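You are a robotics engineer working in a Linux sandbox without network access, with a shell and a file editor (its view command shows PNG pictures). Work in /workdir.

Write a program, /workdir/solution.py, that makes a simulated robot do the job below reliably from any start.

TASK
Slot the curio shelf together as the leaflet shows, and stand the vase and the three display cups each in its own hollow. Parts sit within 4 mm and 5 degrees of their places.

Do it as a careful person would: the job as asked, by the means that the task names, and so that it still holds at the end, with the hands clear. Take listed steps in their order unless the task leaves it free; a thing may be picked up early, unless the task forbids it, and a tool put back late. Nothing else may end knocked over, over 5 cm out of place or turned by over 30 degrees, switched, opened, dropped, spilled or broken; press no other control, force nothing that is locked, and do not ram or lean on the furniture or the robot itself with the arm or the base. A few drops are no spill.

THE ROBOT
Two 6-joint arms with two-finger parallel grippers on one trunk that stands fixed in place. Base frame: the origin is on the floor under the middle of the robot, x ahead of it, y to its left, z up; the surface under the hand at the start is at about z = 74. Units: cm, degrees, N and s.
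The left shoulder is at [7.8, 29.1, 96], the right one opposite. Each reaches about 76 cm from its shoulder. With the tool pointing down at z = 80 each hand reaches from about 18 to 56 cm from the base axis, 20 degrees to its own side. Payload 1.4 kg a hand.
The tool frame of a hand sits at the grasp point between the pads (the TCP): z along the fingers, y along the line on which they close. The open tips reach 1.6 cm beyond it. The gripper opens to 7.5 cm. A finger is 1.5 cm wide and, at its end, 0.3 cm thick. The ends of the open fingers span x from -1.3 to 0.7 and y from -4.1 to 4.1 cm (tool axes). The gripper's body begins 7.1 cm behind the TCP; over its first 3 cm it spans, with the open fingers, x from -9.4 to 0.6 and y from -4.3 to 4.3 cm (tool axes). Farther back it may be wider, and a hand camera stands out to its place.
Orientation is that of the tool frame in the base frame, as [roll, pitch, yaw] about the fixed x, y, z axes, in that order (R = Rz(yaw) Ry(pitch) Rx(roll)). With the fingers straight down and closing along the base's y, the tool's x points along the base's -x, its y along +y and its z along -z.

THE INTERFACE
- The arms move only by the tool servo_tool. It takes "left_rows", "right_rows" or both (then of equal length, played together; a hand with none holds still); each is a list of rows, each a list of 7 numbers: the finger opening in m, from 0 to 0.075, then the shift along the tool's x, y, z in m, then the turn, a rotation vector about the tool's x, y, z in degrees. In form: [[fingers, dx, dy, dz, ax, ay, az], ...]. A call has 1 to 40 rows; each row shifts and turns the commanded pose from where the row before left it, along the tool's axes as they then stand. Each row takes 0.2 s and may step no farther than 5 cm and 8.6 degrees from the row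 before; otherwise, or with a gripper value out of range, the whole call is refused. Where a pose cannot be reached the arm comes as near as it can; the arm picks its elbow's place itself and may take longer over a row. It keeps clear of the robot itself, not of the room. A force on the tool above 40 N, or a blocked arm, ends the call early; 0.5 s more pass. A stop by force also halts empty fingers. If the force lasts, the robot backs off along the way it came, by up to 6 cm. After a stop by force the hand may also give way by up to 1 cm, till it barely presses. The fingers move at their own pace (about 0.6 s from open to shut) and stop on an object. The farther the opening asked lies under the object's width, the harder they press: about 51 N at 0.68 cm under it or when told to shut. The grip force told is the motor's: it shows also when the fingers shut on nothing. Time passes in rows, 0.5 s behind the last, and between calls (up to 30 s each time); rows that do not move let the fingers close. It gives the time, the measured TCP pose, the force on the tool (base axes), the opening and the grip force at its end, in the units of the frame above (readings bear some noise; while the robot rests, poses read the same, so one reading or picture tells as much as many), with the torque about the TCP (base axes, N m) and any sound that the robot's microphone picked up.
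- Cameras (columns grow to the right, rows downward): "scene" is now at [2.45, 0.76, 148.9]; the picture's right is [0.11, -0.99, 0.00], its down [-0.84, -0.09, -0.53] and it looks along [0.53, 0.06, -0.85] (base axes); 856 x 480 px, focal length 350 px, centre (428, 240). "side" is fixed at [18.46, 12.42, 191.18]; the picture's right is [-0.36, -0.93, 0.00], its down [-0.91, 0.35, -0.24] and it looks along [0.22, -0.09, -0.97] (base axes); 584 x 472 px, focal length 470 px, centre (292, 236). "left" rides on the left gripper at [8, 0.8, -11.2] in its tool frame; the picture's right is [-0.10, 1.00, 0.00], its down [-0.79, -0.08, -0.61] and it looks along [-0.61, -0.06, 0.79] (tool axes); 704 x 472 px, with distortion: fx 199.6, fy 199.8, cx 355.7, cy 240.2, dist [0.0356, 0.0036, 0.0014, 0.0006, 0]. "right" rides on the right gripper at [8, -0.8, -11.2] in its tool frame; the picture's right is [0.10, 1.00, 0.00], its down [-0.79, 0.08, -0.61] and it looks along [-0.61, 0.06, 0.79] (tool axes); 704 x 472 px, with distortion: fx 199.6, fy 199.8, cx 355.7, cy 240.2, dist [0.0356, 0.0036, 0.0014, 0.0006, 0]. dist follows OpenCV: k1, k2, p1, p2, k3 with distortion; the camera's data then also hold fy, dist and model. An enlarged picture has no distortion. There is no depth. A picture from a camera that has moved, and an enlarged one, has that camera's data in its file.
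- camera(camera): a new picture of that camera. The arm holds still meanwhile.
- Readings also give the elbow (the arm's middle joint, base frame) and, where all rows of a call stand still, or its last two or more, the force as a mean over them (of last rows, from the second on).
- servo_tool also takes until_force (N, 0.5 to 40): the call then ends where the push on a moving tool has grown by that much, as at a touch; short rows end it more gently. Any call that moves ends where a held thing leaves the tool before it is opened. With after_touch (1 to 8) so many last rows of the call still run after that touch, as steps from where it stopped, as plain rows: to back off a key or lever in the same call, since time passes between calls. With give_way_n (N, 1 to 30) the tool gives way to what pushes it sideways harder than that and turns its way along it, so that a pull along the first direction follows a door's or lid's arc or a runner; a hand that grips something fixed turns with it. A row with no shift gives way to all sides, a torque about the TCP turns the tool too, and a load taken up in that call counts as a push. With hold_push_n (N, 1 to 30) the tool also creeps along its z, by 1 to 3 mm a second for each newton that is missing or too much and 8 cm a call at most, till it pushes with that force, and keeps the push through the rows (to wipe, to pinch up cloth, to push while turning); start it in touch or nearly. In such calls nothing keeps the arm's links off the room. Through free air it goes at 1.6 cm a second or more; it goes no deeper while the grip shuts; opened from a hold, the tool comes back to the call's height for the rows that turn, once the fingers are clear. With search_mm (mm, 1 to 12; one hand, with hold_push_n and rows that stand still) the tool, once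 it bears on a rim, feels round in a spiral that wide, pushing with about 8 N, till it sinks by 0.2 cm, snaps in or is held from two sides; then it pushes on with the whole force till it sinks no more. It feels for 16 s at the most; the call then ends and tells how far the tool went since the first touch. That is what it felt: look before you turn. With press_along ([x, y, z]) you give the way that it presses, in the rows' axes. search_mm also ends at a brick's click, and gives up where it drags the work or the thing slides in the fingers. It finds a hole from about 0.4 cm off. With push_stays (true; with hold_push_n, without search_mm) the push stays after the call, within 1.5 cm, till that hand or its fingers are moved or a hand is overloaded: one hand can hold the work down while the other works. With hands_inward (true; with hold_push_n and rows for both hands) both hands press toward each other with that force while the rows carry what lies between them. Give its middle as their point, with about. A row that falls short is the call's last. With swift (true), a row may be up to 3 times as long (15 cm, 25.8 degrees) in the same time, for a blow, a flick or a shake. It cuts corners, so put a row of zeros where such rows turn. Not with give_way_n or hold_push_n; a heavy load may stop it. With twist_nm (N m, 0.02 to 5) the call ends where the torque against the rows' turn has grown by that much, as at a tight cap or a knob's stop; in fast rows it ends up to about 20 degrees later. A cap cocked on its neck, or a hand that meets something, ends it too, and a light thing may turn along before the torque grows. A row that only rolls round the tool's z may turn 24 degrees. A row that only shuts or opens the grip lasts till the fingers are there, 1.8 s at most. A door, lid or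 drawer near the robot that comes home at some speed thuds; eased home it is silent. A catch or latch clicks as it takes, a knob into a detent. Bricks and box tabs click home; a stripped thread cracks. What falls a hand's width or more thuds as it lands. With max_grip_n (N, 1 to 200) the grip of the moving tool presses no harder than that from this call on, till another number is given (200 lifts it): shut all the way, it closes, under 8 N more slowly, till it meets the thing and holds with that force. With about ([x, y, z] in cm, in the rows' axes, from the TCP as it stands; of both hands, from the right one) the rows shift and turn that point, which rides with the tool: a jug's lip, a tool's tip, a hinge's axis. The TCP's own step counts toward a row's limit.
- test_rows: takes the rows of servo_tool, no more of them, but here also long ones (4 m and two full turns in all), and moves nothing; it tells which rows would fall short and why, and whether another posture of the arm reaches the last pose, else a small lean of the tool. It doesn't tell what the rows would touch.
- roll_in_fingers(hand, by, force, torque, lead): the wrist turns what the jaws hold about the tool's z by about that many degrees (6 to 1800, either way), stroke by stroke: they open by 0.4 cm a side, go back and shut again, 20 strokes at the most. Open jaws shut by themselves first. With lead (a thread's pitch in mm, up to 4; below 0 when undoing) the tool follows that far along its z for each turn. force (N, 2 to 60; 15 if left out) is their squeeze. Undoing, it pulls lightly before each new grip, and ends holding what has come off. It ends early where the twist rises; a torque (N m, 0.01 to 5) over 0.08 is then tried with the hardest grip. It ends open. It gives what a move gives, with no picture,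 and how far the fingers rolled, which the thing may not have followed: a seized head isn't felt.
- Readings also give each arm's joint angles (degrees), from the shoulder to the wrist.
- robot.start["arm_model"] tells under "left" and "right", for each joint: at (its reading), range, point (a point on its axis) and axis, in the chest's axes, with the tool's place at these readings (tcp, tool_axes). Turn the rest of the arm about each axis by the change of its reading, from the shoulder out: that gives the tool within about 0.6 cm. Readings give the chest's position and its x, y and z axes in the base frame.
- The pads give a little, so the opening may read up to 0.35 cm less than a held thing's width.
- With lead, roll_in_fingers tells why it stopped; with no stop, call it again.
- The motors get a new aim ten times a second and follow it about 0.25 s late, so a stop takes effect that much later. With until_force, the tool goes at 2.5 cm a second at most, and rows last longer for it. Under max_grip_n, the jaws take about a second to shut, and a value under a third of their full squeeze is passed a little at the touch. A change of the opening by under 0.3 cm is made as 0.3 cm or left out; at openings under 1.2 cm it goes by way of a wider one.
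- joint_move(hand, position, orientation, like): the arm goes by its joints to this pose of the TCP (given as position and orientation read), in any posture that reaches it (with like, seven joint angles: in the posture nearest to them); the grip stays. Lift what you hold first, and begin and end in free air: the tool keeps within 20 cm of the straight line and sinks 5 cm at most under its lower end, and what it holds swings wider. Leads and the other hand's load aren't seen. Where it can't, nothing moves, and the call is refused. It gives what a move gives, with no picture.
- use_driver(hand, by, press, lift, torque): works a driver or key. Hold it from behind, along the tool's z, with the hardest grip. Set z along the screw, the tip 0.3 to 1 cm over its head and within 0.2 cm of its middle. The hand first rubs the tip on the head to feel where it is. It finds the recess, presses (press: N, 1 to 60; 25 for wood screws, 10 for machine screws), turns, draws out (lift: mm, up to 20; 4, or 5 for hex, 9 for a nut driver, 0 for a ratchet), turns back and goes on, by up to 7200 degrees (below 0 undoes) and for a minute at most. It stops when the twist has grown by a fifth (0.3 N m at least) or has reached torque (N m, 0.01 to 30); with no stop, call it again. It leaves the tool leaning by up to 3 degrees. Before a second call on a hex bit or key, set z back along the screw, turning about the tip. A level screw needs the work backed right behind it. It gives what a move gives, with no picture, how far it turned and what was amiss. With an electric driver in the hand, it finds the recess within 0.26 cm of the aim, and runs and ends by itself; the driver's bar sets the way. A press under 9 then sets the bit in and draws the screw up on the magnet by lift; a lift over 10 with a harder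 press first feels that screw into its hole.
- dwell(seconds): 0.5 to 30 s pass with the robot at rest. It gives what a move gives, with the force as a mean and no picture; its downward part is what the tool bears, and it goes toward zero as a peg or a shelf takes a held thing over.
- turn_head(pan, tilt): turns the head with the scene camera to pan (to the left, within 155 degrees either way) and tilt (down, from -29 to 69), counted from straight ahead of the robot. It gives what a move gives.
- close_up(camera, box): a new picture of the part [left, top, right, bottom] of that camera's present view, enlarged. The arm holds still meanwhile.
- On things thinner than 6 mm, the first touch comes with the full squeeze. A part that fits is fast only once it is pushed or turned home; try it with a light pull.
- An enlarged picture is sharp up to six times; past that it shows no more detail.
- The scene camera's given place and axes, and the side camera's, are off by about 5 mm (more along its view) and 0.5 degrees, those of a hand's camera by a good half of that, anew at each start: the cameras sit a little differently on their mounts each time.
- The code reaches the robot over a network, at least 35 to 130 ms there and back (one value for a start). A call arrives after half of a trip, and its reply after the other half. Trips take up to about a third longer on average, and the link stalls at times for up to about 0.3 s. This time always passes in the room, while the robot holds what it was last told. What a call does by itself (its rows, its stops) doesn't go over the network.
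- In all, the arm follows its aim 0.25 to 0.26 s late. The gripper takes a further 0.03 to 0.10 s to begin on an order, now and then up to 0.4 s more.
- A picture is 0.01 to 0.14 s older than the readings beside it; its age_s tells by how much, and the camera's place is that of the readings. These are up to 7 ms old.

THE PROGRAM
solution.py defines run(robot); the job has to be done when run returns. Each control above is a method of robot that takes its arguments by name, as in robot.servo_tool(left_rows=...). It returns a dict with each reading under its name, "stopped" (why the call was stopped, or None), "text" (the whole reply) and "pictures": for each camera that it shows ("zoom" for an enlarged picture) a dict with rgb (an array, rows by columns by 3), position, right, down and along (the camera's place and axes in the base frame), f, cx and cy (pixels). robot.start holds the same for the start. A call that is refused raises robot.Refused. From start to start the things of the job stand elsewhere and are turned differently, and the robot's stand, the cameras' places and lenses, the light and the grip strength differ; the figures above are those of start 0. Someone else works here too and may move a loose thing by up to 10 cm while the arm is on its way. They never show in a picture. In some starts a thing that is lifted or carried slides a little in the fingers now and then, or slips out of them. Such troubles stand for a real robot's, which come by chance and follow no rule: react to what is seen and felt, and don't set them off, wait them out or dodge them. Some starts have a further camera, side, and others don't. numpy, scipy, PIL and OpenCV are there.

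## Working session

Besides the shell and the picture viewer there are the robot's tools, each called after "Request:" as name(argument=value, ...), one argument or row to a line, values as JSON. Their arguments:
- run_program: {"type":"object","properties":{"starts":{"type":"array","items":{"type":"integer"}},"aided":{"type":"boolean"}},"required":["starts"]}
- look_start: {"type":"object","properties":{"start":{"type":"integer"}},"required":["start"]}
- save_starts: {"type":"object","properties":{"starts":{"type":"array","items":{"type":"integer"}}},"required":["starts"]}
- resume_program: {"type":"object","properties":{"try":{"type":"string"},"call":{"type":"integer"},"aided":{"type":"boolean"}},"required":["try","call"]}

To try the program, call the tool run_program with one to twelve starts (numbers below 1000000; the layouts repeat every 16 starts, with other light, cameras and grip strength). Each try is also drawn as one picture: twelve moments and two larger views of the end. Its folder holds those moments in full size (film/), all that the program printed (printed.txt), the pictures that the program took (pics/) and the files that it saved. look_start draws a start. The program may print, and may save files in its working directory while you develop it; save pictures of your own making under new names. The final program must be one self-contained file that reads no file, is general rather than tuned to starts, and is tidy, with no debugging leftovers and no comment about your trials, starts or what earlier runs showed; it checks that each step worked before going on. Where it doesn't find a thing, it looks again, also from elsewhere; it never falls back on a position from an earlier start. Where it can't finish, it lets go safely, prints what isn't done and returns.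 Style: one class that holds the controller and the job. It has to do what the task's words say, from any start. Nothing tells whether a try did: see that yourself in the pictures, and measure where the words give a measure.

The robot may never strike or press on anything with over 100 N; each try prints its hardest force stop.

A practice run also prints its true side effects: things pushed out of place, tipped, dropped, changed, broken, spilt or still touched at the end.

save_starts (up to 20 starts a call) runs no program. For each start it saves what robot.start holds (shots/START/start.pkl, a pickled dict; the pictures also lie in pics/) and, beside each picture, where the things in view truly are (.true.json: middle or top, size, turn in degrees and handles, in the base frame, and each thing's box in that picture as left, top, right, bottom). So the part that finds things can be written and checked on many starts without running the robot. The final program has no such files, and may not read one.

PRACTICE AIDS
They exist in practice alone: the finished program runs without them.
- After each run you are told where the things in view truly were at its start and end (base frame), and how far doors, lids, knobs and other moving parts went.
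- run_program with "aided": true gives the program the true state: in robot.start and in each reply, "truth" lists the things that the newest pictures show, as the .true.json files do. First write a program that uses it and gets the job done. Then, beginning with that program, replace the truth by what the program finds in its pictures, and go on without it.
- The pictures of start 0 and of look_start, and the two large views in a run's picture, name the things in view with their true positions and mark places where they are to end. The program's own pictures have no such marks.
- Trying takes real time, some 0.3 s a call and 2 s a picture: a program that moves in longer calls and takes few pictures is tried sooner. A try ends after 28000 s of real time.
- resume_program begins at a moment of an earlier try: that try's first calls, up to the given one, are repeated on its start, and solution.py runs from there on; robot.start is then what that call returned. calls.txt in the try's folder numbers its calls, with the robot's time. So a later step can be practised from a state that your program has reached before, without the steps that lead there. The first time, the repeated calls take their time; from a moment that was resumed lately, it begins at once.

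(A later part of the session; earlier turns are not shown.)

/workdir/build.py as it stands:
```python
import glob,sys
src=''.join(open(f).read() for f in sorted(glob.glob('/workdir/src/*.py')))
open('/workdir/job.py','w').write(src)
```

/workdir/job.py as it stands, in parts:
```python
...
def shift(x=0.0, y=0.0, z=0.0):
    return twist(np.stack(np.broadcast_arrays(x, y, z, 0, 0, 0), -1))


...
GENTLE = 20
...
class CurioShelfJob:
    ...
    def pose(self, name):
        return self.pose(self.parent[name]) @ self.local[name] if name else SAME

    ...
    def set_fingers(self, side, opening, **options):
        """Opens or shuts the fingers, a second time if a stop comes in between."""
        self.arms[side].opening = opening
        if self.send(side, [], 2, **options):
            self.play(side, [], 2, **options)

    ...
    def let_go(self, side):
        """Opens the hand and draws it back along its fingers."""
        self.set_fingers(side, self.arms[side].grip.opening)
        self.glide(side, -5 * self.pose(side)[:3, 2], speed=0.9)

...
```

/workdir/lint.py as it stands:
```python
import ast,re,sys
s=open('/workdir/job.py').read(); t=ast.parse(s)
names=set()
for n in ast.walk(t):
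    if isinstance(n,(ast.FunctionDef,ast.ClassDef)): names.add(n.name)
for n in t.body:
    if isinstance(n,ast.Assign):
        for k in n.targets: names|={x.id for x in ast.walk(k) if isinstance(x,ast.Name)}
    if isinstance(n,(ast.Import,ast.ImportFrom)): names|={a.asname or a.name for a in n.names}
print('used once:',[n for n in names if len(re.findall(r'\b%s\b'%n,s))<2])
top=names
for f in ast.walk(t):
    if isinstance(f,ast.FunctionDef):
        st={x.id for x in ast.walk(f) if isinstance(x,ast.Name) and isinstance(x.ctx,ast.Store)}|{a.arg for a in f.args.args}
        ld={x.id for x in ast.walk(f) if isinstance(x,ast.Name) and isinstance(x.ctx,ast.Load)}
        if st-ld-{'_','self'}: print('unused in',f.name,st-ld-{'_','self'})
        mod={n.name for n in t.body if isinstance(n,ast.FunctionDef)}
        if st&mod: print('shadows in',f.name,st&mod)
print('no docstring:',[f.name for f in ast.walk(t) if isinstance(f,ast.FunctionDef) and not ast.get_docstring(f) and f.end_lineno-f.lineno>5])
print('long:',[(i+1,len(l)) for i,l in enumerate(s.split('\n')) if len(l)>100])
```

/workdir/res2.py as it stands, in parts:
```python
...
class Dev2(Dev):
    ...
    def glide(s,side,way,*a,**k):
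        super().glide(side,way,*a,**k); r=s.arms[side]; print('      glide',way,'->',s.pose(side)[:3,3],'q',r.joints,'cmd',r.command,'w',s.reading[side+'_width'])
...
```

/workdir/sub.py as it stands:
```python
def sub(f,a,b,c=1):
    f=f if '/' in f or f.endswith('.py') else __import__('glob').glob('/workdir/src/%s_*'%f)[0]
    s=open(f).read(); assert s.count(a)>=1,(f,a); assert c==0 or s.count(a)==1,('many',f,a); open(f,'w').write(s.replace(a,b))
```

```bash
cd /workdir && cat src/f_arms.py src/g_plan.py
```

```text
    # ------------------------------------------------------------------ the arms

    def new_arm(self, side):
        """An arm's state: its readings, the readings aimed at, the angles commanded for that and
        the way in which each joint last turned; its grip; the poses at which it had setbacks;
        and what the pictures have told of its biases."""
        joints = np.delete(self.reading[f"{side}_joint angles"], 2)
        return SimpleNamespace(sign=SIDES[side], joints=joints, aim=joints, command=joints,
                               way=np.zeros(6), run_up=np.zeros(6), opening=WIDE_OPEN, grip=None,
                               snags=[], bias=np.zeros(len(BIAS_DOUBT)), doubt=BIAS_DOUBT.copy())

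    @staticmethod
    def joint_errors(side, joints, bias):
        """By how much the joints truly stand off these readings."""
        frames = arm_frames(SIDES[side], joints)
        centre = carry(frames[..., -1, :, :], HAND_CENTRE[None])[..., 0, :]
        levers = jacobian(SIDES[side], frames, centre)[..., 2] / DEGREE
        return bias[..., :6] + bias[..., 6:12] * levers

    def hand_model(self, side, joints, bias):
        """Where the hand truly is at these readings."""
        angles = joints + self.joint_errors(side, joints, bias)
        tool = arm_frames(SIDES[side], angles)[..., -1, :, :]
        trim = np.broadcast_to(bias[..., 15:], tool.shape[:-2] + (6,))
        return nudged(shift(*bias[..., 12:15].T) @ self.chest @ tool, trim)

    def update_hand(self, side):
        self.put(side, self.hand_model(side, self.arms[side].joints, self.arms[side].bias))

    def hand_doubt(self, side):
        """The covariance of the hand's pose, and how that pose hangs on the arm's biases."""
        arm, step = self.arms[side], 1e-4
        varied = self.hand_model(side, arm.joints, arm.bias + step * np.eye(len(arm.bias)))
        slopes = offset(self.hand_model(side, arm.joints, arm.bias), varied).T / step
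        return slopes @ arm.doubt @ slopes.T, slopes

    def learn_hand(self, side, covariance):
        """Takes the hand's pose, as just fitted to pictures, into the arm's biases."""
        arm, (expected, slopes) = self.arms[side], self.hand_doubt(side)
        gain = arm.doubt @ slopes.T @ inv(expected)
        arm.bias += gain @ offset(self.hand_model(side, arm.joints, arm.bias), self.pose(side))
        arm.bias[15:] += offset(self.hand_model(side, arm.joints, arm.bias), self.pose(side))
        arm.doubt -= gain @ (expected - covariance) @ gain.T
        arm.doubt[15:, 15:] += HAND_PLAY / 6

    def stand(self, side):
        """The frame from which the arm truly works."""
        return shift(*self.arms[side].bias[12:15]) @ self.chest

    def links(self, side):
        """The frames behind the arm's joints, as they stand."""
        arm = self.arms[side]
        return self.stand(side) @ arm_frames(arm.sign, arm.joints + arm.bias[:6])

    def true_joints(self, side, hands):
        """The true joint angles for these poses of the hand, and the reach left over."""
        bias = self.arms[side].bias
        return arm_joints(SIDES[side], inv(self.stand(side)) @ nudged(hands, -bias[15:]),
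                          LEAST_BEND + max(bias[2], 0))

    def joints_for(self, side, hands):
        """The readings at which the hand is truly at these poses, or as near as it gets."""
        joints = wanted = self.true_joints(side, hands)[0]
        for _ in range(2):
            joints = wanted - self.joint_errors(side, joints, self.arms[side].bias)
        return np.clip(joints, LOWEST + 2, HIGHEST - 2)

    def note(self, reply):
        """Takes the readings of a reply into the model."""
        self.reading = reply
        for side, arm in self.arms.items():
            arm.joints = np.delete(reply[f"{side}_joint angles"], 2)
            self.update_hand(side)

    def send(self, side, aims, rest, friction=1, **options):
        """Leads an arm through these readings, commanding ahead of them by the joints' friction.
        Tells why it stopped short, if it did."""
        arm = self.arms[side]
        commands = [arm.command]
        if side not in self.at_work:
            self.at_work.insert(0, side)
        for aim in aims:
            way = friction * np.clip(arm.way + (aim - arm.aim) / 0.1, -1, 1)
            command = commands[-1] + aim - arm.aim + FRICTION * (way - arm.way)
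            command += max(COMMAND_RANGE[0][2] - command[2], 0) * BENDING
            command = np.clip(command, *COMMAND_RANGE)
            step = offset(*arm_frames(arm.sign, np.array([commands[-1], command]))[:, -1])
            parts = 1 + int(max(norm(step[:3]) / 4.5, norm(step[3:]) / (8 * DEGREE)))
            commands += list(np.linspace(commands[-1], command, parts + 1)[1:])
            arm.aim, arm.way, arm.command = aim, way, command
        tools = arm_frames(arm.sign, np.array(commands + commands[-1:] * rest))[:, -1]
        steps = untwist(inv(tools[:-1]) @ tools[1:]).round(9)
        rows = np.c_[np.full(len(steps), arm.opening), steps] / np.repeat([100, DEGREE], [4, 3])
        for end in range((len(rows) - 1) % 40 + 1, len(rows) + 1, 40):
            self.note(self.robot.servo_tool(**{f"{side}_rows": rows[max(end - 40, 0):end].tolist()},
                                            **options))
            if self.reading["stopped"] or "out of reach" in self.reading["text"]:
                arm.aim, arm.command, arm.way = arm.joints, arm.joints, np.zeros(6)
                return self.reading["stopped"] or "out of reach"
        return None

    def play(self, side, aims, rest=3, trust=0.0, **options):
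        """Moves an arm through these readings; if it meets something, it goes back a little.

        This share of what the readings lag at the end is allowed for from then on."""
        arm = self.arms[side]
        trail = np.vstack([arm.aim, *aims])
        reason = self.send(side, aims, rest, **options)
        if not reason:
            arm.aim = arm.aim + trust * (arm.joints - arm.aim)
            return
        trail = trail[norm(trail - arm.joints, axis=1).argmin()::-1]
        if len(trail) > 1 and (self.holds(side) or not self.family(side)):
            places = arm_frames(arm.sign, trail)[:, -1, :3, 3]
            near = np.cumsum(norm(np.diff(places, axis=0), axis=1)) < 5
            self.send(side, paced(arm.sign, [arm.aim, *trail[1:2 + near.sum()]], 1), 2)
        raise RuntimeError(f"the {side} arm stopped: {reason}")

    def set_fingers(self, side, opening, **options):
        """Opens or shuts the fingers, a second time if a stop comes in between."""
        self.arms[side].opening = opening
        if self.send(side, [], 2, **options):
            self.play(side, [], 2, **options)

    def holds(self, side):
        return abs(self.reading[f"{side}_width"] - self.arms[side].grip.width) < 0.7

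    def follow(self, side, motions):
        """The readings that move the hand from where it is aimed, the first motion being none."""
        arm = self.arms[side]
        line = self.joints_for(side, motions @ self.hand_model(side, arm.aim, arm.bias))
        return line + arm.aim - line[0]

    def glide(self, side, way, speed=0.7, trust=1.0):
        """Shifts the hand in a straight line."""
        line = self.follow(side, shift(*np.outer(way, np.linspace(0, 1, 5))))
        self.play(side, paced(SIDES[side], line, speed), trust=trust)

    def slopes(self, side, point):
        """The twist of a point that the hand carries for one degree of each joint."""
        return jacobian(SIDES[side], self.links(side), point)

    def sink(self, side, point, depth):
        """Lowers a point without turning any joint back, which friction would make inexact."""
        arm, leeway = self.arms[side], np.r_[0.03, 0.03, 0.1, np.radians([0.5, 0.5, 0.25])]
        slopes = self.slopes(side, point) / leeway
        turns, _ = nnls(slopes.T * arm.way, np.r_[-depth * Z, 0, 0, 0] / leeway)
        self.play(side, paced(arm.sign, [arm.aim, arm.aim + turns * arm.way], 0.4))

    def joint_turns(self, side, point, twists, reluctance=CALM_ELBOW):
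        """The joints' turns for small twists about a point; reluctant joints do less of them."""
        leeway = np.r_[0.1, 0.1, 0.06, np.radians([1, 1, 0.5])]
        slopes = self.slopes(side, point) / leeway
        return twists / leeway @ slopes.T @ inv(slopes @ slopes.T + np.diag(reluctance))

    def bear_down(self, side, turns, point, force):
        """Plays small turns of the joints while a force down on a point grows, then relaxes."""
        arm, time = self.arms[side], np.linspace(0, 1, len(turns))[:, None]
        give = -self.slopes(side, point)[:, 2] / DEGREE / STIFFNESS
        give *= min(force, 8 / np.abs(give).max())
        lag = np.minimum(4 * time, 1) * (arm.joints - arm.aim)
        self.play(side, arm.aim + turns + lag + time * give)
        self.play(side, paced(arm.sign, [arm.aim, arm.joints], 2), trust=1, friction=0)

    def run_up(self, side, goal, before):
        """Readings near `before` from which every joint has some way to turn to the goal.

        They are chosen so that the fingertips and the load swing least. A joint keeps its side
        if it can, so that a second approach takes out what friction left of the first."""
        arm = self.arms[side]
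        sides = np.array(list(product((1, -1), repeat=6)))
        options = goal + sides * np.maximum(np.abs(before - goal), RUN_UP)
        points = np.vstack([FINGERTIP * Z, self.cargo(side)])
        places = carry(arm_frames(arm.sign, np.vstack([before, options]))[:, -1], points)
        swing = norm((places[1:] - places[0]) * [1, 1, 0.6], axis=-1).max(1)
        best = np.argmin(swing + 0.3 * (sides != arm.run_up).any(1)
                         + 2 * np.clip(sides * (goal - before) / RUN_UP, 0, 1).sum(1))
        arm.run_up = sides[best]
        return options[best]

    def move(self, side, hand, way):
        """Brings the hand to rest at a pose, heading this way."""
        arm = self.arms[side]
        far = np.abs(self.joints_for(side, hand) - arm.aim).max() > 12
        if far:
            arm.run_up = np.zeros(6)
            arm.bias[15:] = arm.doubt[15:] = arm.doubt[:, 15:] = 0
            arm.doubt[15:, 15:] = HAND_PLAY
        goal, before = self.joints_for(side, shift(*np.outer(way, [0, -2.5])) @ hand)
        before = self.run_up(side, goal, before)
        corners = self.path(side, before) if far else [arm.aim, before]
        run_in = before + (1 - np.linspace(1, 0, 9)[:, None] ** 2) * (goal - before)
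        self.play(side, np.vstack([paced(arm.sign, corners, 2.8), run_in]),
                  trust=1 if far else 0.75)

    def travel(self, side, joints):
        self.play(side, paced(SIDES[side], self.path(side, joints), 3), trust=1)

    def park(self, side):
        """Lifts an arm out of the way and out of the head's view."""
        if side in self.at_work:
            self.travel(side, PARKED)
            self.at_work.remove(side)

    # ------------------------------------------------------------------ planning

    def arm_balls(self, side, joints, opening):
        """The centres of balls that fill the hand, the forearm and the wrist, at true angles."""
        frames = self.stand(side) @ arm_frames(SIDES[side], joints)
        elbow, forearm_end = (frames[..., k, None, :3, 3] for k in (2, 3))
        return np.concatenate([carry(frames[..., -1, :, :], hand_balls(opening)),
                               elbow + np.linspace(0, 1, 5)[:, None] * (forearm_end - elbow),
                               carry(frames[..., 3, :, :], WRIST_BALLS)], -2)

    def strain(self, side, hands, slack=0):
        """The joint angles for hand poses, and a cost that grows toward the arm's limits."""
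        joints, spare = self.true_joints(side, hands)
        margin = np.minimum(joints - LOWEST, HIGHEST - joints).min(-1)
        cost = (np.exp((9 - np.maximum(margin, 9)) / 6) + 3 * np.exp(-np.maximum(spare, 0) / 2)
                + np.maximum(-spare, 0))
        return joints, np.where((margin > 9) & (spare + slack > 0.2), cost, np.inf)

    def awkwardness(self, side, parts, holds, obstacles, stations):
        """For each part pose and grip, the cost of working there; endless where the arm can't."""
        hands = parts[:, None] @ [g.pose for g in holds]
        up, back, slack = np.transpose(stations)
        joints, costs = self.strain(side, shift(z=up) @ hands[:, :, None] @ shift(z=-back), slack)
        costs = costs.max(-1)
        apart = [offset(snag, hands) / np.repeat([15, 15 * DEGREE], 3)
                 for snag in self.arms[side].snags]
        costs += 1.5 * sum(np.exp(-dot(step, step)) for step in apart) ** 2
        reached = np.nonzero(np.isfinite(costs))
        openings = np.array([[g.opening] for g in holds])[reached[1]]
        balls = self.arm_balls(side, joints[reached], openings)
        gaps = clearance(balls, obstacles, 7.5) - ARM_RADII
        crowding = (np.maximum(1 - gaps.min(1) / ARM_MARGINS, 0) ** 2).sum(1)
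        costs[reached] += np.where((gaps / ARM_MARGINS).min((1, 2)) > 0.15, crowding, np.inf)
        return costs

    def taking_costs(self, name, holds, extra=(), without=(), stretch=0):
        """For each hand, the cost of taking a part where it lies by each of these grips; also
        with extra solids about, without some other parts, or with so much more reach."""
        stations, costs = np.add(TAKING_LOW if name in BOARDS else TAKING, stretch * Z), {}
        for side in SIDES:
            obstacles = self.obstacles(side, [name, *without]) + list(extra)
            reaching = self.awkwardness(side, self.pose(name)[None], holds, obstacles, stations)[0]
            costs[side] = reaching + [g.cost for g in holds]
        return costs

    def easiest(self, name, holds, **changes):
        """The hand and the grip among these that get at a part best, if any does."""
        costs = self.taking_costs(name, holds, **changes)
        side = min(SIDES, key=lambda side: costs[side].min())
        return (side, holds[costs[side].argmin()]) if np.isfinite(costs[side].min()) else None

    def gets_blocked(self, name, solids):
        """Whether these solids, once there, would keep the hands from a part."""
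        return self.easiest(name, GRIPS[name]) and not self.easiest(name, GRIPS[name], extra=solids)

    def blocker(self, name):
        """A part that the hands can take, and without which they would get at this one."""
        return next((other for other in self.waiting(GRIPS)
                     if self.easiest(name, GRIPS[name], without=[other])
                     and self.easiest(other, GRIPS[other])), None)

    def tugging_way(self, side, name):
        """The short shift that takes a part toward the handy spot and clear of other things."""
        ways = 5 * rotate(turn(Z, np.arange(0, 360, 10)), X)
        poses, obstacles = shift(*ways.T) @ self.pose(name), self.obstacles(side, [name])
        gaps = clearance(carry(poses, SHAPES[name].cloud), obstacles[1:], 1.5).min(1)
        reaching = self.awkwardness(side, poses, [self.arms[side].grip], obstacles, [(0, 0, 1)])
        costs = norm(poses[:, :2, 3] - HANDY, axis=1) - 3 * gaps + np.minimum(reaching[:, 0], 10)
        return ways[costs.argmin()]

    def headroom(self, side, name, grip):
        """From how high over its way a hand can take a first look at a part that it is to take."""
        part, obstacles = self.pose(name)[None], self.obstacles(side, [name])
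        for up in [] if self.parent[name] in SIDES else [5, 2.5]:
            stations = [(up, 4.5, 3), (up, 7.5, 4)]
            if np.isfinite(self.awkwardness(side, part, [grip], obstacles, stations)):
                return up
        return 0

    def placing_costs(self, side, name, poses, holds, slotted):
        """For each of these poses of a part and each grip, the cost of putting it there."""
        return self.awkwardness(side, poses, holds, self.obstacles(side, [name]),
                                SLOTTING if slotted and name not in VESSELS else SETTING_DOWN)

    def present_grip(self, name):
        """The grip in which a hand holds a part, as last seen. A vessel is let lean a little
        where that keeps the hand's camera higher than its foot."""
        pose, foot = inv(self.local[name]), shift(*feet(name)[0])
        if name in VESSELS:
            camera = carry(inv(foot) @ pose, BALL_CENTRES[-1])[0, 2] - BALL_RADII[-1, 0]
            pose = foot @ turn(pose[:3, 1], np.clip(4.4 * (1 - camera), 0, 10)) @ inv(foot) @ pose
        return regripped(self.arms[self.parent[name]].grip, pose)

    def watching_pose(self, side, name):
        """Where a free hand best sees the other one's part, across that one's line of sight."""
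        spot = shift(*carry(self.pose(name), feet(name)).mean(0))
        obstacles = padded(self.obstacles(side, ()) + self.arm_solids(OTHER[side]), 4)
        costs = self.awkwardness(side, spot[None], WATCHES, obstacles, [(0, 0, 0), (0, 3, 0)])[0]
        points, blinds = self.points(name), self.blinds(f"{side} camera", [name])
        sight = unit((spot - self.pose(f"{OTHER[side]} camera"))[:3, 3])
        for k in np.flatnonzero(np.isfinite(costs)):
            eye = (WATCHES[k].pose @ CAMERA_MOUNTS[side])[:3, 3]
            costs[k] += (4 * (unit(eye) @ sight) ** 2 + norm(eye) / 25
                         + 4 * hidden(spot[:3, 3] + eye, points, blinds).mean())
        return spot @ WATCHES[costs.argmin()].pose if np.isfinite(costs.min()) else None

    def rest_options(self, name, shunned):
        """Sets of poses in which a held part can be put aside, the best first: their base, the
        poses, and a cost for crowding. As a last resort it is set down the way it hangs."""
        if name in UPRIGHTS and "rack" in self.local and "rack" not in shunned:
            seats = np.array([pose for _, base, pose in self.seats_for(name) if base == "rack"])
            poses = self.pose("rack") @ seats.reshape(-1, 1, 4, 4) @ symmetries(name)
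            yield "rack", poses.reshape(-1, 4, 4), 0
        cloud, obstacles = SHAPES[name].cloud, self.obstacles(self.parent[name], [name])
        room = cv2.distanceTransform(self.bare, cv2.DIST_L2, 3)
        ground = TABLE_GRID[::2, ::2][room[::2, ::2] > 2.5]
        ground = ground[np.argsort(norm(ground[:, :2] - HANDY, axis=1))[:400]]
        spots = (shift(*ground.T)[:, None] @ turn(Z, np.arange(0, 360, 15))).reshape(-1, 4, 4)
        hanging = turn(Y, 180) @ self.local[name]
        for rest in safe_rests(name) + [shift(z=-carry(hanging, cloud)[:, 2].min()) @ hanging]:
            poses = spots @ rest
            points = carry(poses, cloud)
            gaps = np.minimum(lookup(room, (points - TABLE_GRID[0, 0])[..., 1::-1]),
                              clearance(points, obstacles[1:], 4)).min(1)
            yield None, poses[gaps > 1.2], (4 - gaps[gaps > 1.2]) ** 2 / 3

    def free_spot(self, name, shunned):
        """Where a hand best puts its part aside, well away from the shunned parts: the rack or
        the table, and the pose there."""
        side, grip = self.parent[name], self.present_grip(name)
        for base, poses, crowding in self.rest_options(name, shunned):
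            for other in shunned:
                crowding += np.maximum(20 - norm((poses - self.pose(other))[:, :2, 3], axis=1), 0)
            costs = (self.placing_costs(side, name, poses, [grip], base)[:, 0]
                     + norm(poses[:, :2, 3] - HANDY, axis=1) / 15 + crowding)
            spots = []
            while len(spots) < 10 and np.isfinite(costs).any():
                best = poses[costs.argmin()]
                spots.append((costs.min() + 2 * min(self.onward_cost(name, best), 20), best))
                apart, angle = norm(offset(best, poses).reshape(-1, 2, 3), axis=2).T
                costs[apart < 7 if name in VESSELS else angle < 0.4] = np.inf
            if spots:
                return base, inv(self.pose(base)) @ min(spots, key=lambda spot: spot[0])[1]
        raise RuntimeError(f"there is no free spot for the {name}")

    def onward_cost(self, name, pose):
        """The cost of bringing a held part to its place, once it has been put down here."""
        steps = [step for step in self.open_steps() if name in parts_for(step)]
        if not steps or "plinth" not in self.local:
            return 0
        held = self.local[name], self.parent[name]
        self.put(name, pose)
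        cost = self.plan(name, self.pose("plinth") @ seat(steps[0])).cost
        self.put(name, *held)
        return cost

    def meeting(self, name, side, given, taken):
        """The cheapest pose of a part at which it can pass from this hand to the other."""
        count, rng = 1200, np.random.default_rng(1)
        turns = rng.normal(0, 1.6, (count, 3))
        parts = twist(np.c_[rng.uniform((28, -14, 88), (42, 14, 108), (count, 3)), turns])
        arms = (side, given), (OTHER[side], taken)
        ways = [self.strain(s, parts[:, None] @ g.pose @ shift(z=[0, -7])) for s, g in arms]
        costs = sum(cost.max(1) + ((joints[:, 0, 4:] - [90, 0]) ** 2).sum(1) / 130 ** 2
                    for joints, cost in ways) + (parts[:, 2, 3] - 88) / 25
        best = np.argsort(costs)[:40]
        ours, theirs = [self.arm_balls(s, joints[best], g.opening)
                        for (s, g), (joints, _) in zip(arms, ways)]
        obstacles = self.obstacles(side, [name])
        gaps = [clearance(balls, obstacles, 10) for balls in (ours, theirs)]
        gaps += [norm(a[:, 0, -7:, None] - b[:, 0, None], axis=-1) - ARM_RADII[-1]
                 for a, b in ((ours, theirs), (theirs, ours))]
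        gap = (np.hstack(gaps) - ARM_RADII).min((1, 2))
        costs = costs[best] + np.where(gap > 2.5, np.maximum(1 - gap / 6, 0) * 2, np.inf)
        return costs.min(), parts[best[costs.argmin()]]

    def plan(self, name, target):
        """The best way to bring a part to its target: the hand and grip that take it or hold
        it, and for a hand-over the other hand's grip and the pose at which they meet."""
        holds, holder = GRIPS[name], self.parent[name]
        if holder in SIDES:
            firsts, taking = [self.present_grip(name)], {holder: np.zeros(1)}
        else:
            firsts, taking = holds, self.taking_costs(name, holds)
        plans, ends = [], target @ symmetries(name)

        def placing(side, candidates):
            return self.placing_costs(side, name, ends, candidates, True).min(0)

        def promising(cost):
            return cost + HAND_OVER_COST + LEAST_MEETING_COST < min(plan.cost for plan in plans)

        for side, costs in taking.items():
            costs = costs + placing(side, firsts)
            plans.append(SimpleNamespace(cost=costs.min(), side=side, grip=firsts[costs.argmin()],
                                         next_grip=None))
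        for side, costs in taking.items():
            if not promising(costs.min()):
                continue
            some = np.argsort(costs)[:min(40, np.isfinite(costs).sum())]
            onward = [g.cost for g in holds] + placing(OTHER[side], holds)
            pairs = costs[some, None] + clashes([firsts[k] for k in some], holds) + onward
            for i, k in zip(*np.unravel_index(np.argsort(pairs, None)[:150], pairs.shape)):
                if promising(pairs[i, k]):
                    cost, where = self.meeting(name, side, firsts[some[i]], holds[k])
                    plans.append(SimpleNamespace(
                        cost=pairs[i, k] + HAND_OVER_COST + cost, side=side, grip=firsts[some[i]],
                        next_grip=holds[k], meeting=where))
        return min(plans, key=lambda plan: plan.cost)

    def waypoints(self, side, joints):
        """Joint angles above and behind these, by which an arm can come or go."""
        arm = self.arms[side]
        upward = (PARKED - joints) * [0, 1, 1, 1, 0, 0]
        raised = joints + np.outer([0, 0.12, 0.25, 0.5, 1], upward)
        tool = self.hand_model(side, joints, arm.bias)
        shifts = np.array([(0, 0, 6), (0, 0, 13), (0, 0, 22), (-8, 0, 3), (-13, 0, 0.5),
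                           (-15, 0, 7), (0, 9 * arm.sign, 5), -10 * tool[:3, 2]])
        moved, costs = self.strain(side, shift(*shifts.T) @ tool)
        return np.vstack([raised, moved[np.isfinite(costs)] - arm.bias[:6]])

    def path(self, side, goal):
        """Corners, in joint angles, of a short way to the goal that keeps well clear of things.
        The vase is also kept low, since it rolls far if it falls."""
        arm, cargo = self.arms[side], self.cargo(side)
        obstacles = self.obstacles(side, self.family(side)) + self.arm_solids(OTHER[side])

        def cost(starts, ends):
            joints = np.linspace(*np.broadcast_arrays(starts, ends), 20, axis=-2)
            load = carry(self.hand_model(side, joints, arm.bias), cargo)
            balls = self.arm_balls(side, joints + arm.bias[:6], self.reading[f"{side}_width"])
            gaps = np.minimum((clearance(balls, obstacles, 9) - ARM_RADII).min(-1),
                              clearance(load, obstacles, 5).min(-1, initial=5))
            length = norm((ends - starts) * [1, 1, 0.7, 0.5, 0.4, 0.3], axis=-1)
            crowding = (np.maximum(4.5 - gaps, 0) ** 4).mean(-1) / 3
            if "vase" in self.family(side):
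                crowding += (((load[..., 2].max(-1) - TABLE) / 17) ** 4).mean(-1)
            return length * (1 + crowding) + 500 * (gaps < 0).sum(-1)

        firsts, lasts = self.waypoints(side, arm.aim), self.waypoints(side, goal)
        total = cost(arm.aim, firsts)[:, None] + cost(lasts, goal) + cost(firsts[:, None], lasts)
        first, last = np.unravel_index(total.argmin(), total.shape)
        return [arm.aim, firsts[first], lasts[last], goal]
```

```bash
cd /workdir && cat res2.py mk2.py; cat devjob.py; cat cfg.py; cat dev_solution.py; ls runs | tail -30
```

```text
import sys,contextlib; sys.path.insert(0,'/workdir')
from devjob import *
import cfg
class Dev2(Dev):
    def taking_costs(s,name,holds,**k):
        c=super().taking_costs(name,holds,**k)
        return {a:b+np.inf for a,b in c.items()} if name=='yellow cup' and holds is GRIPS[name] and s.pose(name)[1,3]>54.3 and s.pose(name)[0,3]>70 else c
    def glide(s,side,way,*a,**k):
        super().glide(side,way,*a,**k); r=s.arms[side]; print('      glide',way,'->',s.pose(side)[:3,3],'q',r.joints,'cmd',r.command,'w',s.reading[side+'_width'])
def go(robot):
    t=robot.start['time']; k='228' if t<600 else '224' if t<900 else '219'; cfg.STEPS_MAX={'228':6,'224':9,'219':10}[k]
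    pics={c:robot.camera(camera=c)['pictures'][c] for c in('left','right','scene')}
    p=Proxy(robot); p.start={**robot.start,'pictures':pics}; j=Dev2(p); j.log=[]; j.dropped=set(); j.luck=np.random.default_rng(0); j.t0=time.time()
    j.lenses['scene']=make_view('scene',pics['scene']); vars(j).update(pickle.load(open('/workdir/v/r%s.pkl'%k,'rb'))); j.note(robot.start); j.at_work=[]
    job.MOST_TRIES=3
    try: j.run()
    except Exception: traceback.print_exc(limit=-4,file=sys.stdout)
    j.say('END real %.0fs'%(time.time()-j.t0)); pickle.dump(j.log,open('log.pkl','wb'))
def run(robot):
    with open('log.txt','w') as f, contextlib.redirect_stdout(f): go(robot)
    print(''.join(l for l in open('log.txt') if ' look ' not in l and ' miss ' not in l and ' glide ' not in l)[-1500:])
from off import *
for r,n,steps,keep in [('039_start228',246,5,None),('039_start224',386,8,None),('039_start219',456,9,None)]:
    j,F=fresh(r); build_to(j,range(steps),POSTS)
    for p in POSTS:
        if p not in j.built.values(): j.lose(p); j.strays[p]=shift(60,-8,82) if '219' in r else j.strays[p]
    j.survey(pano(j,F,n)); print(r,'missing',[x for x in SHAPES if x not in j.local],j.built,{k:(j.parent.get(k),j.pose(k)[:3,3]) for k in j.strays if k in j.local})
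    for p in list(j.strays):
        if j.parent.get(p)=='rack': del j.strays[p]
    pickle.dump({k:vars(j)[k] for k in ('local','parent','room','bare','scene_doubt','built','strays')},open('/workdir/v/r%s.pkl'%r[-3:],'wb'))
"""dev harness: logs, truth comparison, state snapshots (replay with rp.py)"""
import pickle,time,traceback,copy
from job import *
import job,cfg
Trouble=RuntimeError
np.set_printoptions(precision=2,suppress=True,linewidth=200)
TRUE={'plinth':'shelf plinth','long board':'long shelf board','medium board':'medium shelf board','short board':'short shelf board','vase':'bud vase','tall upright':'tall upright'}
class Proxy:
    def __init__(s,r): s._r=r; s.start=r.start; s.Refused=r.Refused; s.n=0; s.truth=[]; s.pics=[]; s.real=0; s.seen={}; s.busy=(); s.open_from=None
    def __getattr__(s,k):
        def f(**a):
            if k=='servo_tool' and s.open_from:
                for key in a:
                    if key.endswith('_rows'):
                        for row in a[key][s.open_from[0]:]: row[0]=s.open_from[1]/100
            s.n+=1; t=time.time(); r=getattr(s._r,k)(**a); s.real+=time.time()-t
            if r.get('truth'):
                s.truth=r['truth']
                for t in s.truth:
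                    c=np.array(t['centre']); old=s.seen.setdefault(t['name'],[])
                    if old and min(norm(c-o) for o in old)>.6 and t['name'] not in s.busy: print('   ** call',s.n,t['name'],'at',c,t.get('yaw'),'nearest known',min(old,key=lambda o:norm(c-o))) if s.n>12 else 0
                    if not old or min(norm(c-o) for o in old)>.6: old.append(c)
            if k=='close_up': s.pics.append(s.n)
            if r.get('stopped') or 'out of reach' in r['text'] or 'sound' in r['text'] or 'heard' in r['text'] or 'leant' in r['text']: print('   !! call',s.n,[l for l in r['text'].split('\n') if not l.startswith(('left_','right_','chest','head','time','stops so','left joints','right joints'))],r.get('left_joint angles'),r.get('right_joint angles'))
            return r
        return f
class Dev(CurioShelfJob):
    def state(s): return copy.deepcopy({k:({a:b for a,b in v.items() if a not in('pictures','truth')} if k=='reading' else v) for k,v in vars(s).items() if k not in('robot','lenses','log','t0')})
    def say(s,*a): print('[%d %.0fs]'%(s.robot.n,s.reading['time']),*a,flush=True)
    def tname(s,n): return TRUE.get(n,'display cup' if 'cup' in n else n[:13])
    def survey(s,view):
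        s.log.append(dict(n=s.robot.n,state=s.state(),survey=(cv2.imencode('.jpg',view.rgb,[1,97])[1],view.f,view.centre+.5),truth=s.robot.truth)); t=time.time(); super().survey(view); s.log[-1]['after']=dict(s.local); e={}
        for n in s.parts():
            T=s.true(n)
            if T is not None and n in BOARDS+UPRIGHTS+VESSELS+['plinth']: e[n]=s.pose(n)[:3,3]-T[:3,3]
        m=np.median(list(e.values()),0) if e else 0
        s.say('SURVEY %.0fs'%(time.time()-t),'missing',[n for n in SHAPES if n not in s.local],'built',len(s.built),'strays',{n:(s.pose(n)[:3,3].round(1).tolist(),round(float(s.pose(n)[2,2]),2),[(t['centre'],t.get('tilt')) for t in s.robot.truth if t['name']==s.tname(n) and norm(t['centre']-s.pose(n)[:3,3])<6]) for n in s.strays if n in s.local},'off',{n:(v-m).round(1).tolist() for n,v in e.items() if norm(v-m)>.8})
        pickle.dump(s.log,open('log.pkl','wb'))
    def true(s,n):
        k=s.tname(n); c=[t for t in s.robot.truth if t['name']==k]
        if not c: return None
        t=min(c,key=lambda t:norm(t['centre']-s.pose(n)[:3,3])); return shift(*t['centre'])@turn(Z,t.get('yaw',0))
    def observe(s,views,side,name,*a,**k):
        s.log.append(dict(n=s.robot.n,state=s.state(),pics=list(zip(s.robot.pics[-len(views):],[v.camera for v in views])),args=(side,name,*a),kw=k,truth=s.robot.truth))
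        h=s.pose(side); l=s.local[name]; t=time.time(); r=super().observe(views,side,name,*a,**k); d=offset(h,s.pose(side)); e=offset(l,s.local[name]); s.log[-1]['after']=dict(s.local)
        out='  look %s %s ag %.2f/%.2f hand %s %.1f° part %s %.1f°'%(side[0],name,s.agreement(r,[name]),s.agreement(r),d[:3],norm(d[3:])/DEGREE,e[:3],norm(e[3:])/DEGREE)
        T,P=s.true(name),s.true('plinth')
        if T is not None and len(views)>1:
            if P is not None: s.P=P[:3,3]
            if hasattr(s,'P'): out+=' err %s'%rotate(inv(s.pose('plinth')),(s.pose(name)[:3,3]-s.pose('plinth')[:3,3])-(T[:3,3]-s.P))
            if P is not None and name not in VESSELS: out+=' yaw %.1f'%((heading(inv(s.pose('plinth'))@s.pose(name))-heading(inv(P)@T)+90)%180-90)
        s.say(out); return r
    def miss(s,side,name,target,below):
        m=super().miss(side,name,target,below); print('        miss %.2f above %s lean %.1f  at %s'%(m.aside,m.gaps[:,2],m.leaning,m.gaps.mean(0)[:2])); return m
    def watch(s,side,name): s.say('  watch',side); super().watch(side,name)
    def draw_out(s,side,name,hook): s.say('DRAW',side,name); super().draw_out(side,name,hook)
    def tug(s,side,name): s.robot.busy=(); s.say('TUG',side,name,s.tugging_way(side,name),s.pose(side)[:3,3],'z',s.pose(side)[:3,2]); super().tug(side,name); s.say('  tugged',s.pose(name)[:3,3])
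    def press(s,side,name,gaps,force,entered): s.say('  press',force,'in' if entered else 'RIM'); super().press(side,name,gaps,force,entered)
    def take(s,side,name,grip):
        s.robot.busy=(); s.say('TAKE',side,name,'w',grip.width,'at',grip.pose[:3,3],'q',s.joints_for(side,s.pose(name)@grip.pose).round()); 
        if s.parent[name] in SIDES: s.robot.busy=(s.tname(name),)
        super().take(side,name,grip); s.robot.busy=(s.tname(name),); s.say('  width',s.reading[side+'_width'],s.reading[side+'_gripper_force'])
    def send(s,side,aims,rest,*a,**k):
        held=s.family(side); P=getattr(cfg,'SLIP',{})
        if held and s.arms[side].opening==0 and len(aims)>14 and not a and not k and held[0] not in s.dropped and s.luck.random()<sum(p for kind,p in P.items() if kind in held[0]):
            name=held[0]; s.dropped.add(name); r=int(s.luck.integers(2,8)); w=min(s.arms[side].grip.width+1.5,7.5); s.robot.open_from=(r,w)
            super().send(side,aims[:r+4],2); s.robot.open_from=None; s.arms[side].opening=w; s.robot.busy=(); s.say('TOSS',name,s.pose(name)[:3,3],'row',r); raise Trouble('test drop')
        return super().send(side,aims,rest,*a,**k)
    def pick(s,side,name,grip):
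        if name in s.dropped or not any(k in name for k in cfg.KINDS.split(',')) or s.luck.random()>=cfg.DROP: return super().pick(side,name,grip)
        if getattr(cfg,'TOSS',0): return s.toss(side,name,grip)
        s.dropped.add(name); s.park(OTHER[side]); s.take(side,name,grip); h=s.luck.uniform(*cfg.HEIGHT); s.glide(side,h*Z); s.say('DROP',name,'%.1f'%h)
        s.set_fingers(side,min(grip.width+.8,7.5)); s.glide(side,1.5*Z); s.robot.busy=(); raise Trouble('test drop')
    def toss(s,side,name,grip):
        s.dropped.add(name); super().pick(side,name,grip); N=6000; g=s.present_grip(name); g=regripped(g,inv(s.local[name]))
        R=Rotation.random(N,random_state=int(s.luck.integers(1e6))).as_rotvec(); lo,hi=cfg.HEIGHT if name in BOARDS else cfg.CUP_HEIGHT
        P=twist(np.c_[s.luck.uniform((32,-12,0),(44,36,0),(N,3)),R]); P=shift(z=TABLE+s.luck.uniform(lo,hi)-carry(P,SHAPES[name].cloud)[...,2].min(1))@P
        H=P@g.pose; ok=(H[:,2,2]<.35)&(np.abs(H[:,2,1])<.6); P=P[ok]
        c=s.awkwardness(side,P,[g],s.obstacles(side,[name]),[(0,0,0),(0,5,0)])[:,0]+cfg.TOSS*6*P[:,2,2]+s.luck.uniform(0,2,len(P))
        gap=clearance(carry(P,SHAPES[name].cloud)*[1,1,0]+Z*(TABLE+1),s.solids([name]),6).min(1); c+=2*(6-gap) if name in VESSELS else (6-gap)/2
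        H=P[c.argmin()]@g.pose; s.move(side,H,H[:3,2]); s.say('TOSS',name,s.pose(name)[:3,3],'up %.2f'%s.pose(name)[2,2])
        s.set_fingers(side,7.5 if grip.width>2 else grip.opening); s.robot.busy=(); raise Trouble('test drop')
    def reorient(s,views,name):
        b=s.local[name]; r=super().reorient(views,name)
        if r: s.say('TURNED OVER',name,[v.camera for v in views],np.diag(inv(b)@s.local[name])[:3].round(),'up %.2f'%s.pose(name)[2,2])
        return r
    def holds(s,side): return super().holds(side) and s.arms[side].opening==0
    def ready_steps(s): return [k for k in super().ready_steps() if k<cfg.STEPS_MAX]
    def hand_over(s,name,plan): s.say('HANDOVER',name,plan.meeting[:3,3],'cost %.1f'%plan.cost); super().hand_over(name,plan)
    def place(s,name,base,*a): s.say('PLACE',s.parent[name],name,'on',base); r=super().place(name,base,*a); s.say('  placed' if r else '  NOT IN','real %.0fs robot %.0fs'%(time.time()-s.t0,s.robot.real)); return r
    def do_step(s,step,*a):
        s.log.append(dict(n=s.robot.n,state=s.state(),step=step)); return super().do_step(step,*a)
def run(robot):
    j=Dev(Proxy(robot)); j.log=[]; j.dropped=set(); j.luck=np.random.default_rng(int(abs(robot.start["left_position"][0])*1e4)+int(robot.start["pictures"]["scene"]["rgb"].sum())); j.t0=time.time()
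    try: j.run()
    except Exception: traceback.print_exc(limit=-4,file=__import__('sys').stdout)
    j.say('END real %.0fs'%(time.time()-j.t0)); pickle.dump(j.log,open('log.pkl','wb'))
DROP=0.0; KINDS=''; STEPS_MAX=99; HEIGHT=(1.5,3.3); SLIP={}
import sys,contextlib; sys.path.insert(0,'/workdir')
import devjob
def run(robot):
    with open('log.txt','w') as f, contextlib.redirect_stdout(f): devjob.run(robot)
    print(''.join(open('log.txt').readlines()[-4:]))
037_start168
037_start169
037_start171
037_start172
038_start173
038_start174
038_start175
038_start176
038_start177
038_start178
038_start179
038_start180
038_start181
038_start183
038_start188
038_start196
039_start214
039_start215
039_start216
039_start217
039_start218
039_start219
039_start220
039_start221
039_start222
039_start223
039_start224
039_start228
040_start228
041_start224
```

```bash
cd /workdir && grep -n -A22 "TUG" runs/041_start224/log.txt | cut -c1-220 | head -60; echo; grep -n -A16 "TUG" runs/040_start228/log.txt | cut -c1-220 | head -40; grep -n "TUGS\|def tugs_for" -A22 src/b_shapes.py | head -80
```

```text
10:[14 850s] TUG left yellow cup [-3.21 -3.83  0.  ] [72.11 52.18 76.93] z [ 0.82  0.25 -0.52]
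11-   ** call 16 display cup at [72.2 52.1 75.6] 99.0 nearest known [73.7 54.6 75.5]
12-      glide [-3.21 -3.83  0.  ] -> [70.33 49.69 77.37] q [-17.5  73.5  54.3  -8.4  86.8  -1.9] cmd [-17.2   74.57  54.06  -5.58  87.26  -0.05] w 0.6
13-      glide [-0.   -0.   -0.75] -> [70.33 49.56 77.17] q [-17.4  73.7  54.3  -8.5  86.9  -1.5] cmd [-17.2   77.41  51.44  -6.3   87.26  -0.05] w 0.6
14-      glide [-0.   -0.   -0.55] -> [70.45 49.59 77.23] q [-17.4  73.9  53.9  -8.5  86.9  -1.5] cmd [-17.2   78.17  51.21  -6.84  87.26  -0.05] w 0.6
15-      glide [-4.15 -1.33  2.46] -> [64.82 47.27 75.72] q [-16.9  63.2  76.  -14.3  87.   -1.1] cmd [-17.17  62.8   75.56 -15.33  87.29  -0.03] w 2.58
16-[20 867s]   tugged [71.14 52.39 75.46]
17-[25 874s] SURVEY 1s missing [] built 8 strays {} off {}
18-[25 874s] TAKE left yellow cup w 5.1 at [-0.49 -0.18  1.19] q [-18.  80.  39.   5.  91.   3.]
19-[27 883s]   look l yellow cup ag 0.80/0.80 hand [ 0.42 -0.22 -0.11] 2.3° part [-0.04 -0.02  0.  ] 0.0°
20-[29 887s]   look l yellow cup ag 0.70/0.70 hand [-0.62 -0.12  0.21] 1.7° part [ 0.03  0.01 -0.  ] 0.0°
21-[31 891s]   look l yellow cup ag 0.69/0.69 hand [ 0.03 -0.26 -0.08] 0.8° part [-0.03 -0.02  0.  ] 0.0°
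22-      glide [ 3.43  1.61 -2.41] -> [70.43 51.54 76.64] q [-17.8  80.4  38.7   4.3  95.1   5.4] cmd [-18.78  84.72  33.58   7.02  95.03   5.12] w 6.96
23-[33 896s]   look l yellow cup ag 0.72/0.72 hand [0.17 0.09 0.1 ] 0.8° part [-0. -0.  0.] 0.0°
24-[34 899s]   width 4.86 20.0
25-      glide [0. 0. 4.] -> [69.9  51.47 78.1 ] q [-17.9  78.   38.5   9.6  94.8   5. ] cmd [-18.78  78.15  34.27  11.4   95.03   5.12] w 4.86
26-[36 902s]   look l yellow cup ag 0.76/0.76 hand [0. 0. 0.] 0.0° part [-0.15  0.15 -0.02] 7.6°
27-[36 902s] PLACE left yellow cup on plinth
28-[39 911s]   look l yellow cup ag 0.65/0.75 hand [0.4  0.52 0.68] 1.0° part [-0.2   0.11 -0.08] 5.9° err [0.02 0.24 0.07]
29-        miss 0.70 above [5.1 5.1] lean 6.1  at [0.48 0.51]
30-[39 911s]   watch right
31-[41 918s]   look r yellow cup ag 0.54/0.78 hand [-0.35 -0.45 -0.7 ] 3.7° part [ 0.04  0.02 -0.08] 0.1°
32-[45 923s]   look l yellow cup ag 0.67/0.78 hand [ 0.1  -0.01 -0.04] 0.2° part [ 0.04 -0.03 -0.01] 0.3° err [-0.07  0.12  0.04]

9:[12 552s] TUG left vase [-3.83 -3.21  0.  ] [79.35 44.75 83.11] z [ 0.96  0.22 -0.2 ]
10-      glide [0.  0.  1.5] -> [79.1  44.76 82.61] q [-12.4  84.5  35.8 -18.7  84.9  -1.7] cmd [-11.29  91.04  20.63  -9.72  85.01  -2.17] w 1.84
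11-   ** call 15 bud vase at [79.3 42.9 78.9] 17.0 nearest known [81.2 45.4 78.8]
12-      glide [-3.83 -3.21  0.  ] -> [77.23 42.24 82.75] q [-10.1  75.4  55.4 -29.9  87.9  -1.3] cmd [ -8.86  76.68  51.17 -27.34  87.38  -0.78] w 1.84
13-      glide [0.   0.   0.36] -> [77.1  42.23 82.73] q [-10.1  75.   55.8 -29.4  88.   -1.1] cmd [ -8.86  76.15  51.38 -25.52  87.38  -0.78] w 1.84
14-      glide [0.   0.   0.38] -> [77.07 42.06 82.7 ] q [-10.   74.8  55.8 -28.7  87.9  -1.1] cmd [ -8.86  75.59  51.6  -25.18  87.38  -0.78] w 1.84
15-      glide [-4.72 -1.16  1.17] -> [72.66 40.74 83.62] q [ -9.5  62.8  78.3 -38.3  88.   -1. ] cmd [ -8.47  62.91  75.82 -38.18  87.76  -0.69] w 5.04
16-[19 572s]   tugged [78.95 42.75 78.8 ]
17-[21 576s]   look l vase ag 0.66/0.66 hand [-0.01 -0.17  0.08] 1.9° part [-0.01 -0.01  0.  ] 0.0°
18-[23 581s]   look l vase ag 0.72/0.72 hand [-0.31 -0.24 -0.06] 1.8° part [ 0. -0. -0.] 0.0°
19-[25 586s]   look l vase ag 0.69/0.69 hand [-0.02  0.04  0.13] 0.3° part [ 0.01  0.   -0.  ] 0.0°
20-[27 590s]   look l vase ag 0.73/0.73 hand [-0.02  0.01 -0.11] 0.0° part [ 0.05 -0.04  0.  ] 0.0°
21-      glide [ 4.43  0.59 -0.78] -> [78.26 42.6  82.91] q [-12.2  80.1  46.3 -26.9  79.7  -3.1] cmd [-11.15  85.3   37.97 -22.41  79.59  -3.79] w 5.04
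22-[29 595s]   look l vase ag 0.68/0.68 hand [-0.08  0.38  0.03] 1.4° part [0.01 0.   0.  ] 0.0°
23-      glide [ 0.4   0.05 -0.07] -> [78.45 43.04 83.09] q [-12.2  80.9  44.4 -26.   79.7  -3.1] cmd [-11.12  86.98  34.57 -20.7   79.62  -3.74] w 5.04
24-[31 598s]   look l vase ag 0.68/0.68 hand [ 0.   -0.02 -0.14] 0.7° part [ 0.  0. -0.] 0.0°
25-[32 601s]   width 2.56 18.7
379:def tugs_for(name):
380-    """The holds by which a part that no grip gets at can be drawn out: the shut fingers set in
381-    a board's hollow or an upright's hole, or a nip on a vessel's rim."""
382-    shape = SHAPES[name]
383-    if name in BOARDS:
384-        return grips(turn(X, [-25, 0, 25]), [(shape.hollow[0], 0, 0.6 - HOLLOW_DEPTH)],
385-                     range(0, 360, 30), (-20, 0, 20, 40), 0, 0, 0)
386-    if name in UPRIGHTS:
387-        return grips(turn(Y, [90, -90]), [(x, 0, 0.1) for x in shape.holes],
388-                     range(0, 360, 15), range(-20, 61, 10), 0, 0, 0)
389-    around, top = turn(Z, np.arange(0, 360, 10)), shape.half[2]
390-    if name == "vase":
391-        return grips(around, [(0, 0, top - 0.3)], (0,), range(0, 81, 10), 0.5, 2.6, 3.8)
392-    return grips(around, [(0, y, top + 0.3) for y in (-2.2, 2.2)], (0,), range(2, 59, 8),
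393-                 1, 0.7, 2.6)
394-
395-
396-def clashes(givers, takers):
397-    """For each pair of grips on one part, the cost of the two hands' nearness."""
398-    def gaps(holders, others):
399-        ways = np.array([g.pose for g in others])[:, None] @ shift(z=[0, -2.5, -5])
400-        balls = carry(ways, hand_balls([[g.opening] for g in others]))
401-        hands = [placed(g.pose, hand_solids(g.opening) + CAMERA_SOLIDS) for g in holders]
--
409:TUGS = {name: tugs_for(name) for name in GRIPS}
410-# An empty hand pointed at a spot from afar.
411-WATCHES = [grip for distance in (15, 22, 32) for grip in grips(
412-    [SAME], [np.zeros(3)], range(0, 360, 15), (20, 35, 50, 65), -distance, WIDE_OPEN, WIDE_OPEN)]
413-
414-
```

```bash
cd /workdir && cat > ed25.py <<'EOF'
from sub import sub
sub('h','''            self.set_fingers(side, 0, max_grip_n=GENTLE)
            for _ in range(3):
                if self.pose(side)[2, 3] < start[2, 3] + 0.4:
                    self.glide(side, 2 * Z)
            self.glide(side, way)
            for _ in range(2):
                self.glide(side, (start[2, 3] - 0.3 - self.pose(side)[2, 3]) * Z)
''','''            self.set_fingers(side, 0, max_grip_n=GENTLE)
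            height = self.pose(side)[2, 3]
            self.creep(side, height + 0.3, 1.2)
            self.glide(side, way)
            self.creep(side, height + 0.1, -1.0)
''')
sub('h','''        self.local[name] = shift(*(self.pose(side) - start)[:2, 3]) @ self.local[name]
        self.let_go(side)
''','''        self.local[name] = shift(*(self.pose(side) - start)[:2, 3]) @ self.local[name]
        self.let_go(side, rise=2.5)
''')
sub('h','''    def let_go(self, side):
        """Opens the hand and draws it back along its fingers."""
        self.set_fingers(side, self.arms[side].grip.opening)
        self.glide(side, -5 * self.pose(side)[:3, 2], speed=0.9)
''','''    def let_go(self, side, rise=0):
        """Opens the hand and draws it back along its fingers, and so much upward."""
        self.set_fingers(side, self.arms[side].grip.opening)
        self.glide(side, rise * Z - 5 * self.pose(side)[:3, 2], speed=0.9)
''')
sub('f','''    def slopes(self, side, point):
''','''    def creep(self, side, height, step):
        """Raises or lowers the hand in a few such steps, till it has passed a height."""
        for _ in range(4):
            if (height - self.pose(side)[2, 3]) * step > 0:
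                self.glide(side, step * Z)

    def slopes(self, side, point):
''')
EOF
python ed25.py && python build.py && python lint.py && cp res2.py solution.py
```

```text
used once: ['__init__']
no docstring: ['__init__', 'cost']
long: []
```

Request:
resume_program(
  try="039_start219",
  call=455,
  aided=true,
)

```text
start 219: the program ran to its end; ended at 1265 s after 117 calls; force stops 0; side effects: none; picture: runs/042_start219/film.png
truly, at the start (base frame, cm): shelf plinth middle [53.0, 14.0, 75.3], turned -90.0 degrees; short upright middle [53.1, -11.1, 79.0], turned -94.0 degrees; short upright middle [52.6, -17.1, 79.0], turned -94.0 degrees; short upright middle [52.2, -23.1, 79.0], turned -94.0 degrees; short upright middle [62.7, -11.9, 79.0], turned -94.0 degrees; short upright middle [62.2, -17.8, 79.0], turned -94.0 degrees; tall upright middle [61.8, -23.8, 82.6], turned -94.0 degrees; medium shelf board middle [33.0, 17.1, 74.6], turned -101.0 degrees; display cup middle [42.2, 24.3, 75.5], turned -83.0 degrees; long shelf board middle [64.0, 12.0, 74.6], turned 90.0 degrees; display cup middle [35.7, 51.8, 75.5], turned -35.0 degrees; short shelf board middle [32.8, -5.3, 74.6], turned -76.0 degrees; display cup middle [48.4, 39.4, 75.5], turned 125.0 degrees; bud vase middle [62.4, 43.3, 78.8], turned 124.0 degrees; notched bearer middle [46.5, -47.2, 75.0], turned 0.0 degrees; notched bearer middle [46.5, -51.5, 75.0], turned 0.0 degrees
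truly, at the end (base frame, cm): shelf plinth middle [53.0, 14.0, 75.3], turned -90.0 degrees; short upright middle [52.9, 27.5, 79.6], turned -90.0 degrees; short upright middle [53.0, 13.5, 79.6], turned -90.0 degrees; short upright middle [52.9, 19.5, 86.8], turned -90.0 degrees; short upright middle [52.9, 15.3, 94.0], turned -89.0 degrees; short upright middle [62.1, -17.8, 79.0], turned -94.0 degrees; tall upright middle [53.0, 0.5, 83.2], turned -90.0 degrees; medium shelf board middle [53.0, 20.5, 83.2], turned -90.0 degrees; display cup middle [52.9, 23.7, 85.0], turned -90.0 degrees; long shelf board middle [52.9, 10.1, 90.4], turned -90.0 degrees; display cup middle [53.0, 10.2, 92.2], turned -164.0 degrees; short shelf board middle [32.8, -5.3, 74.6], turned -76.0 degrees; display cup middle [48.4, 39.4, 75.5], turned 125.0 degrees; bud vase middle [53.0, 6.9, 81.0], turned 90.0 degrees
] SURVEY 2s missing [] built 9 strays {'short upright 5': ([62.0, -5.7, 75.9], 0.25, [([62.0, -5.5, 75.7], 104)])} off {}
[21 1054s] DRAW right short upright 5
[27 1073s] TUG right short upright 5 [-4.7  -1.71  0.  ] [61.52 -6.55 77.95] z [ 0.36  0.62 -0.7 ]
   ** call 29 short upright at [62.6 -4.5 75.6] 63.0 nearest known [61.7 -5.5 75.7]
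[31 1084s]   tugged [56.94 -7.22 75.82]
[36 1090s] SURVEY 2s missing [] built 9 strays {'short upright 5': ([62.9, -4.7, 75.4], 0.22, [([62.6, -4.5, 75.6], 104)])} off {}
[36 1090s] DRAW right short upright 5
[42 1109s] TUG right short upright 5 [-4.7  -1.71  0.  ] [62.26 -5.67 77.83] z [ 0.38  0.61 -0.7 ]
   ** call 44 short upright at [63.1 -4.2 74.6] -13.0 nearest known [62.6 -4.5 75.6]
[46 1120s]   tugged [57.62 -6.35 75.7 ]
[51 1126s] SURVEY 3s missing [] built 9 strays {'short upright 5': ([63.3, -4.5, 74.6], 0.0, [([63.1, -4.2, 74.6], 90)])} off {}
[51 1126s] TAKE right short upright 5 w 5.8 at [-1.31 -0.   -1.  ] q [ 22.  83.  23.  45.  70. -36.]
[60 1150s]   width 5.68 49.9
[64 1157s] HANDOVER short upright 5 [40.74  4.49 91.05] cost 4.3
[67 1168s] TAKE left short upright 5 w 1.2 at [0.   0.52 2.19] q [ 19.  13. 145. -50.  55.  34.]
[77 1188s]   width 1.13 50.0
[81 1198s] PLACE left short upright 5 on plinth
[84 1207s]   watch right
[98 1234s]   press 3 in
[108 1254s]   placed real 313s robot 274s
[114 1265s] SURVEY 1s missing [] built 10 strays {} off {}
Not in place: short upright, short board, red cup
[114 1265s] END real 321s
```

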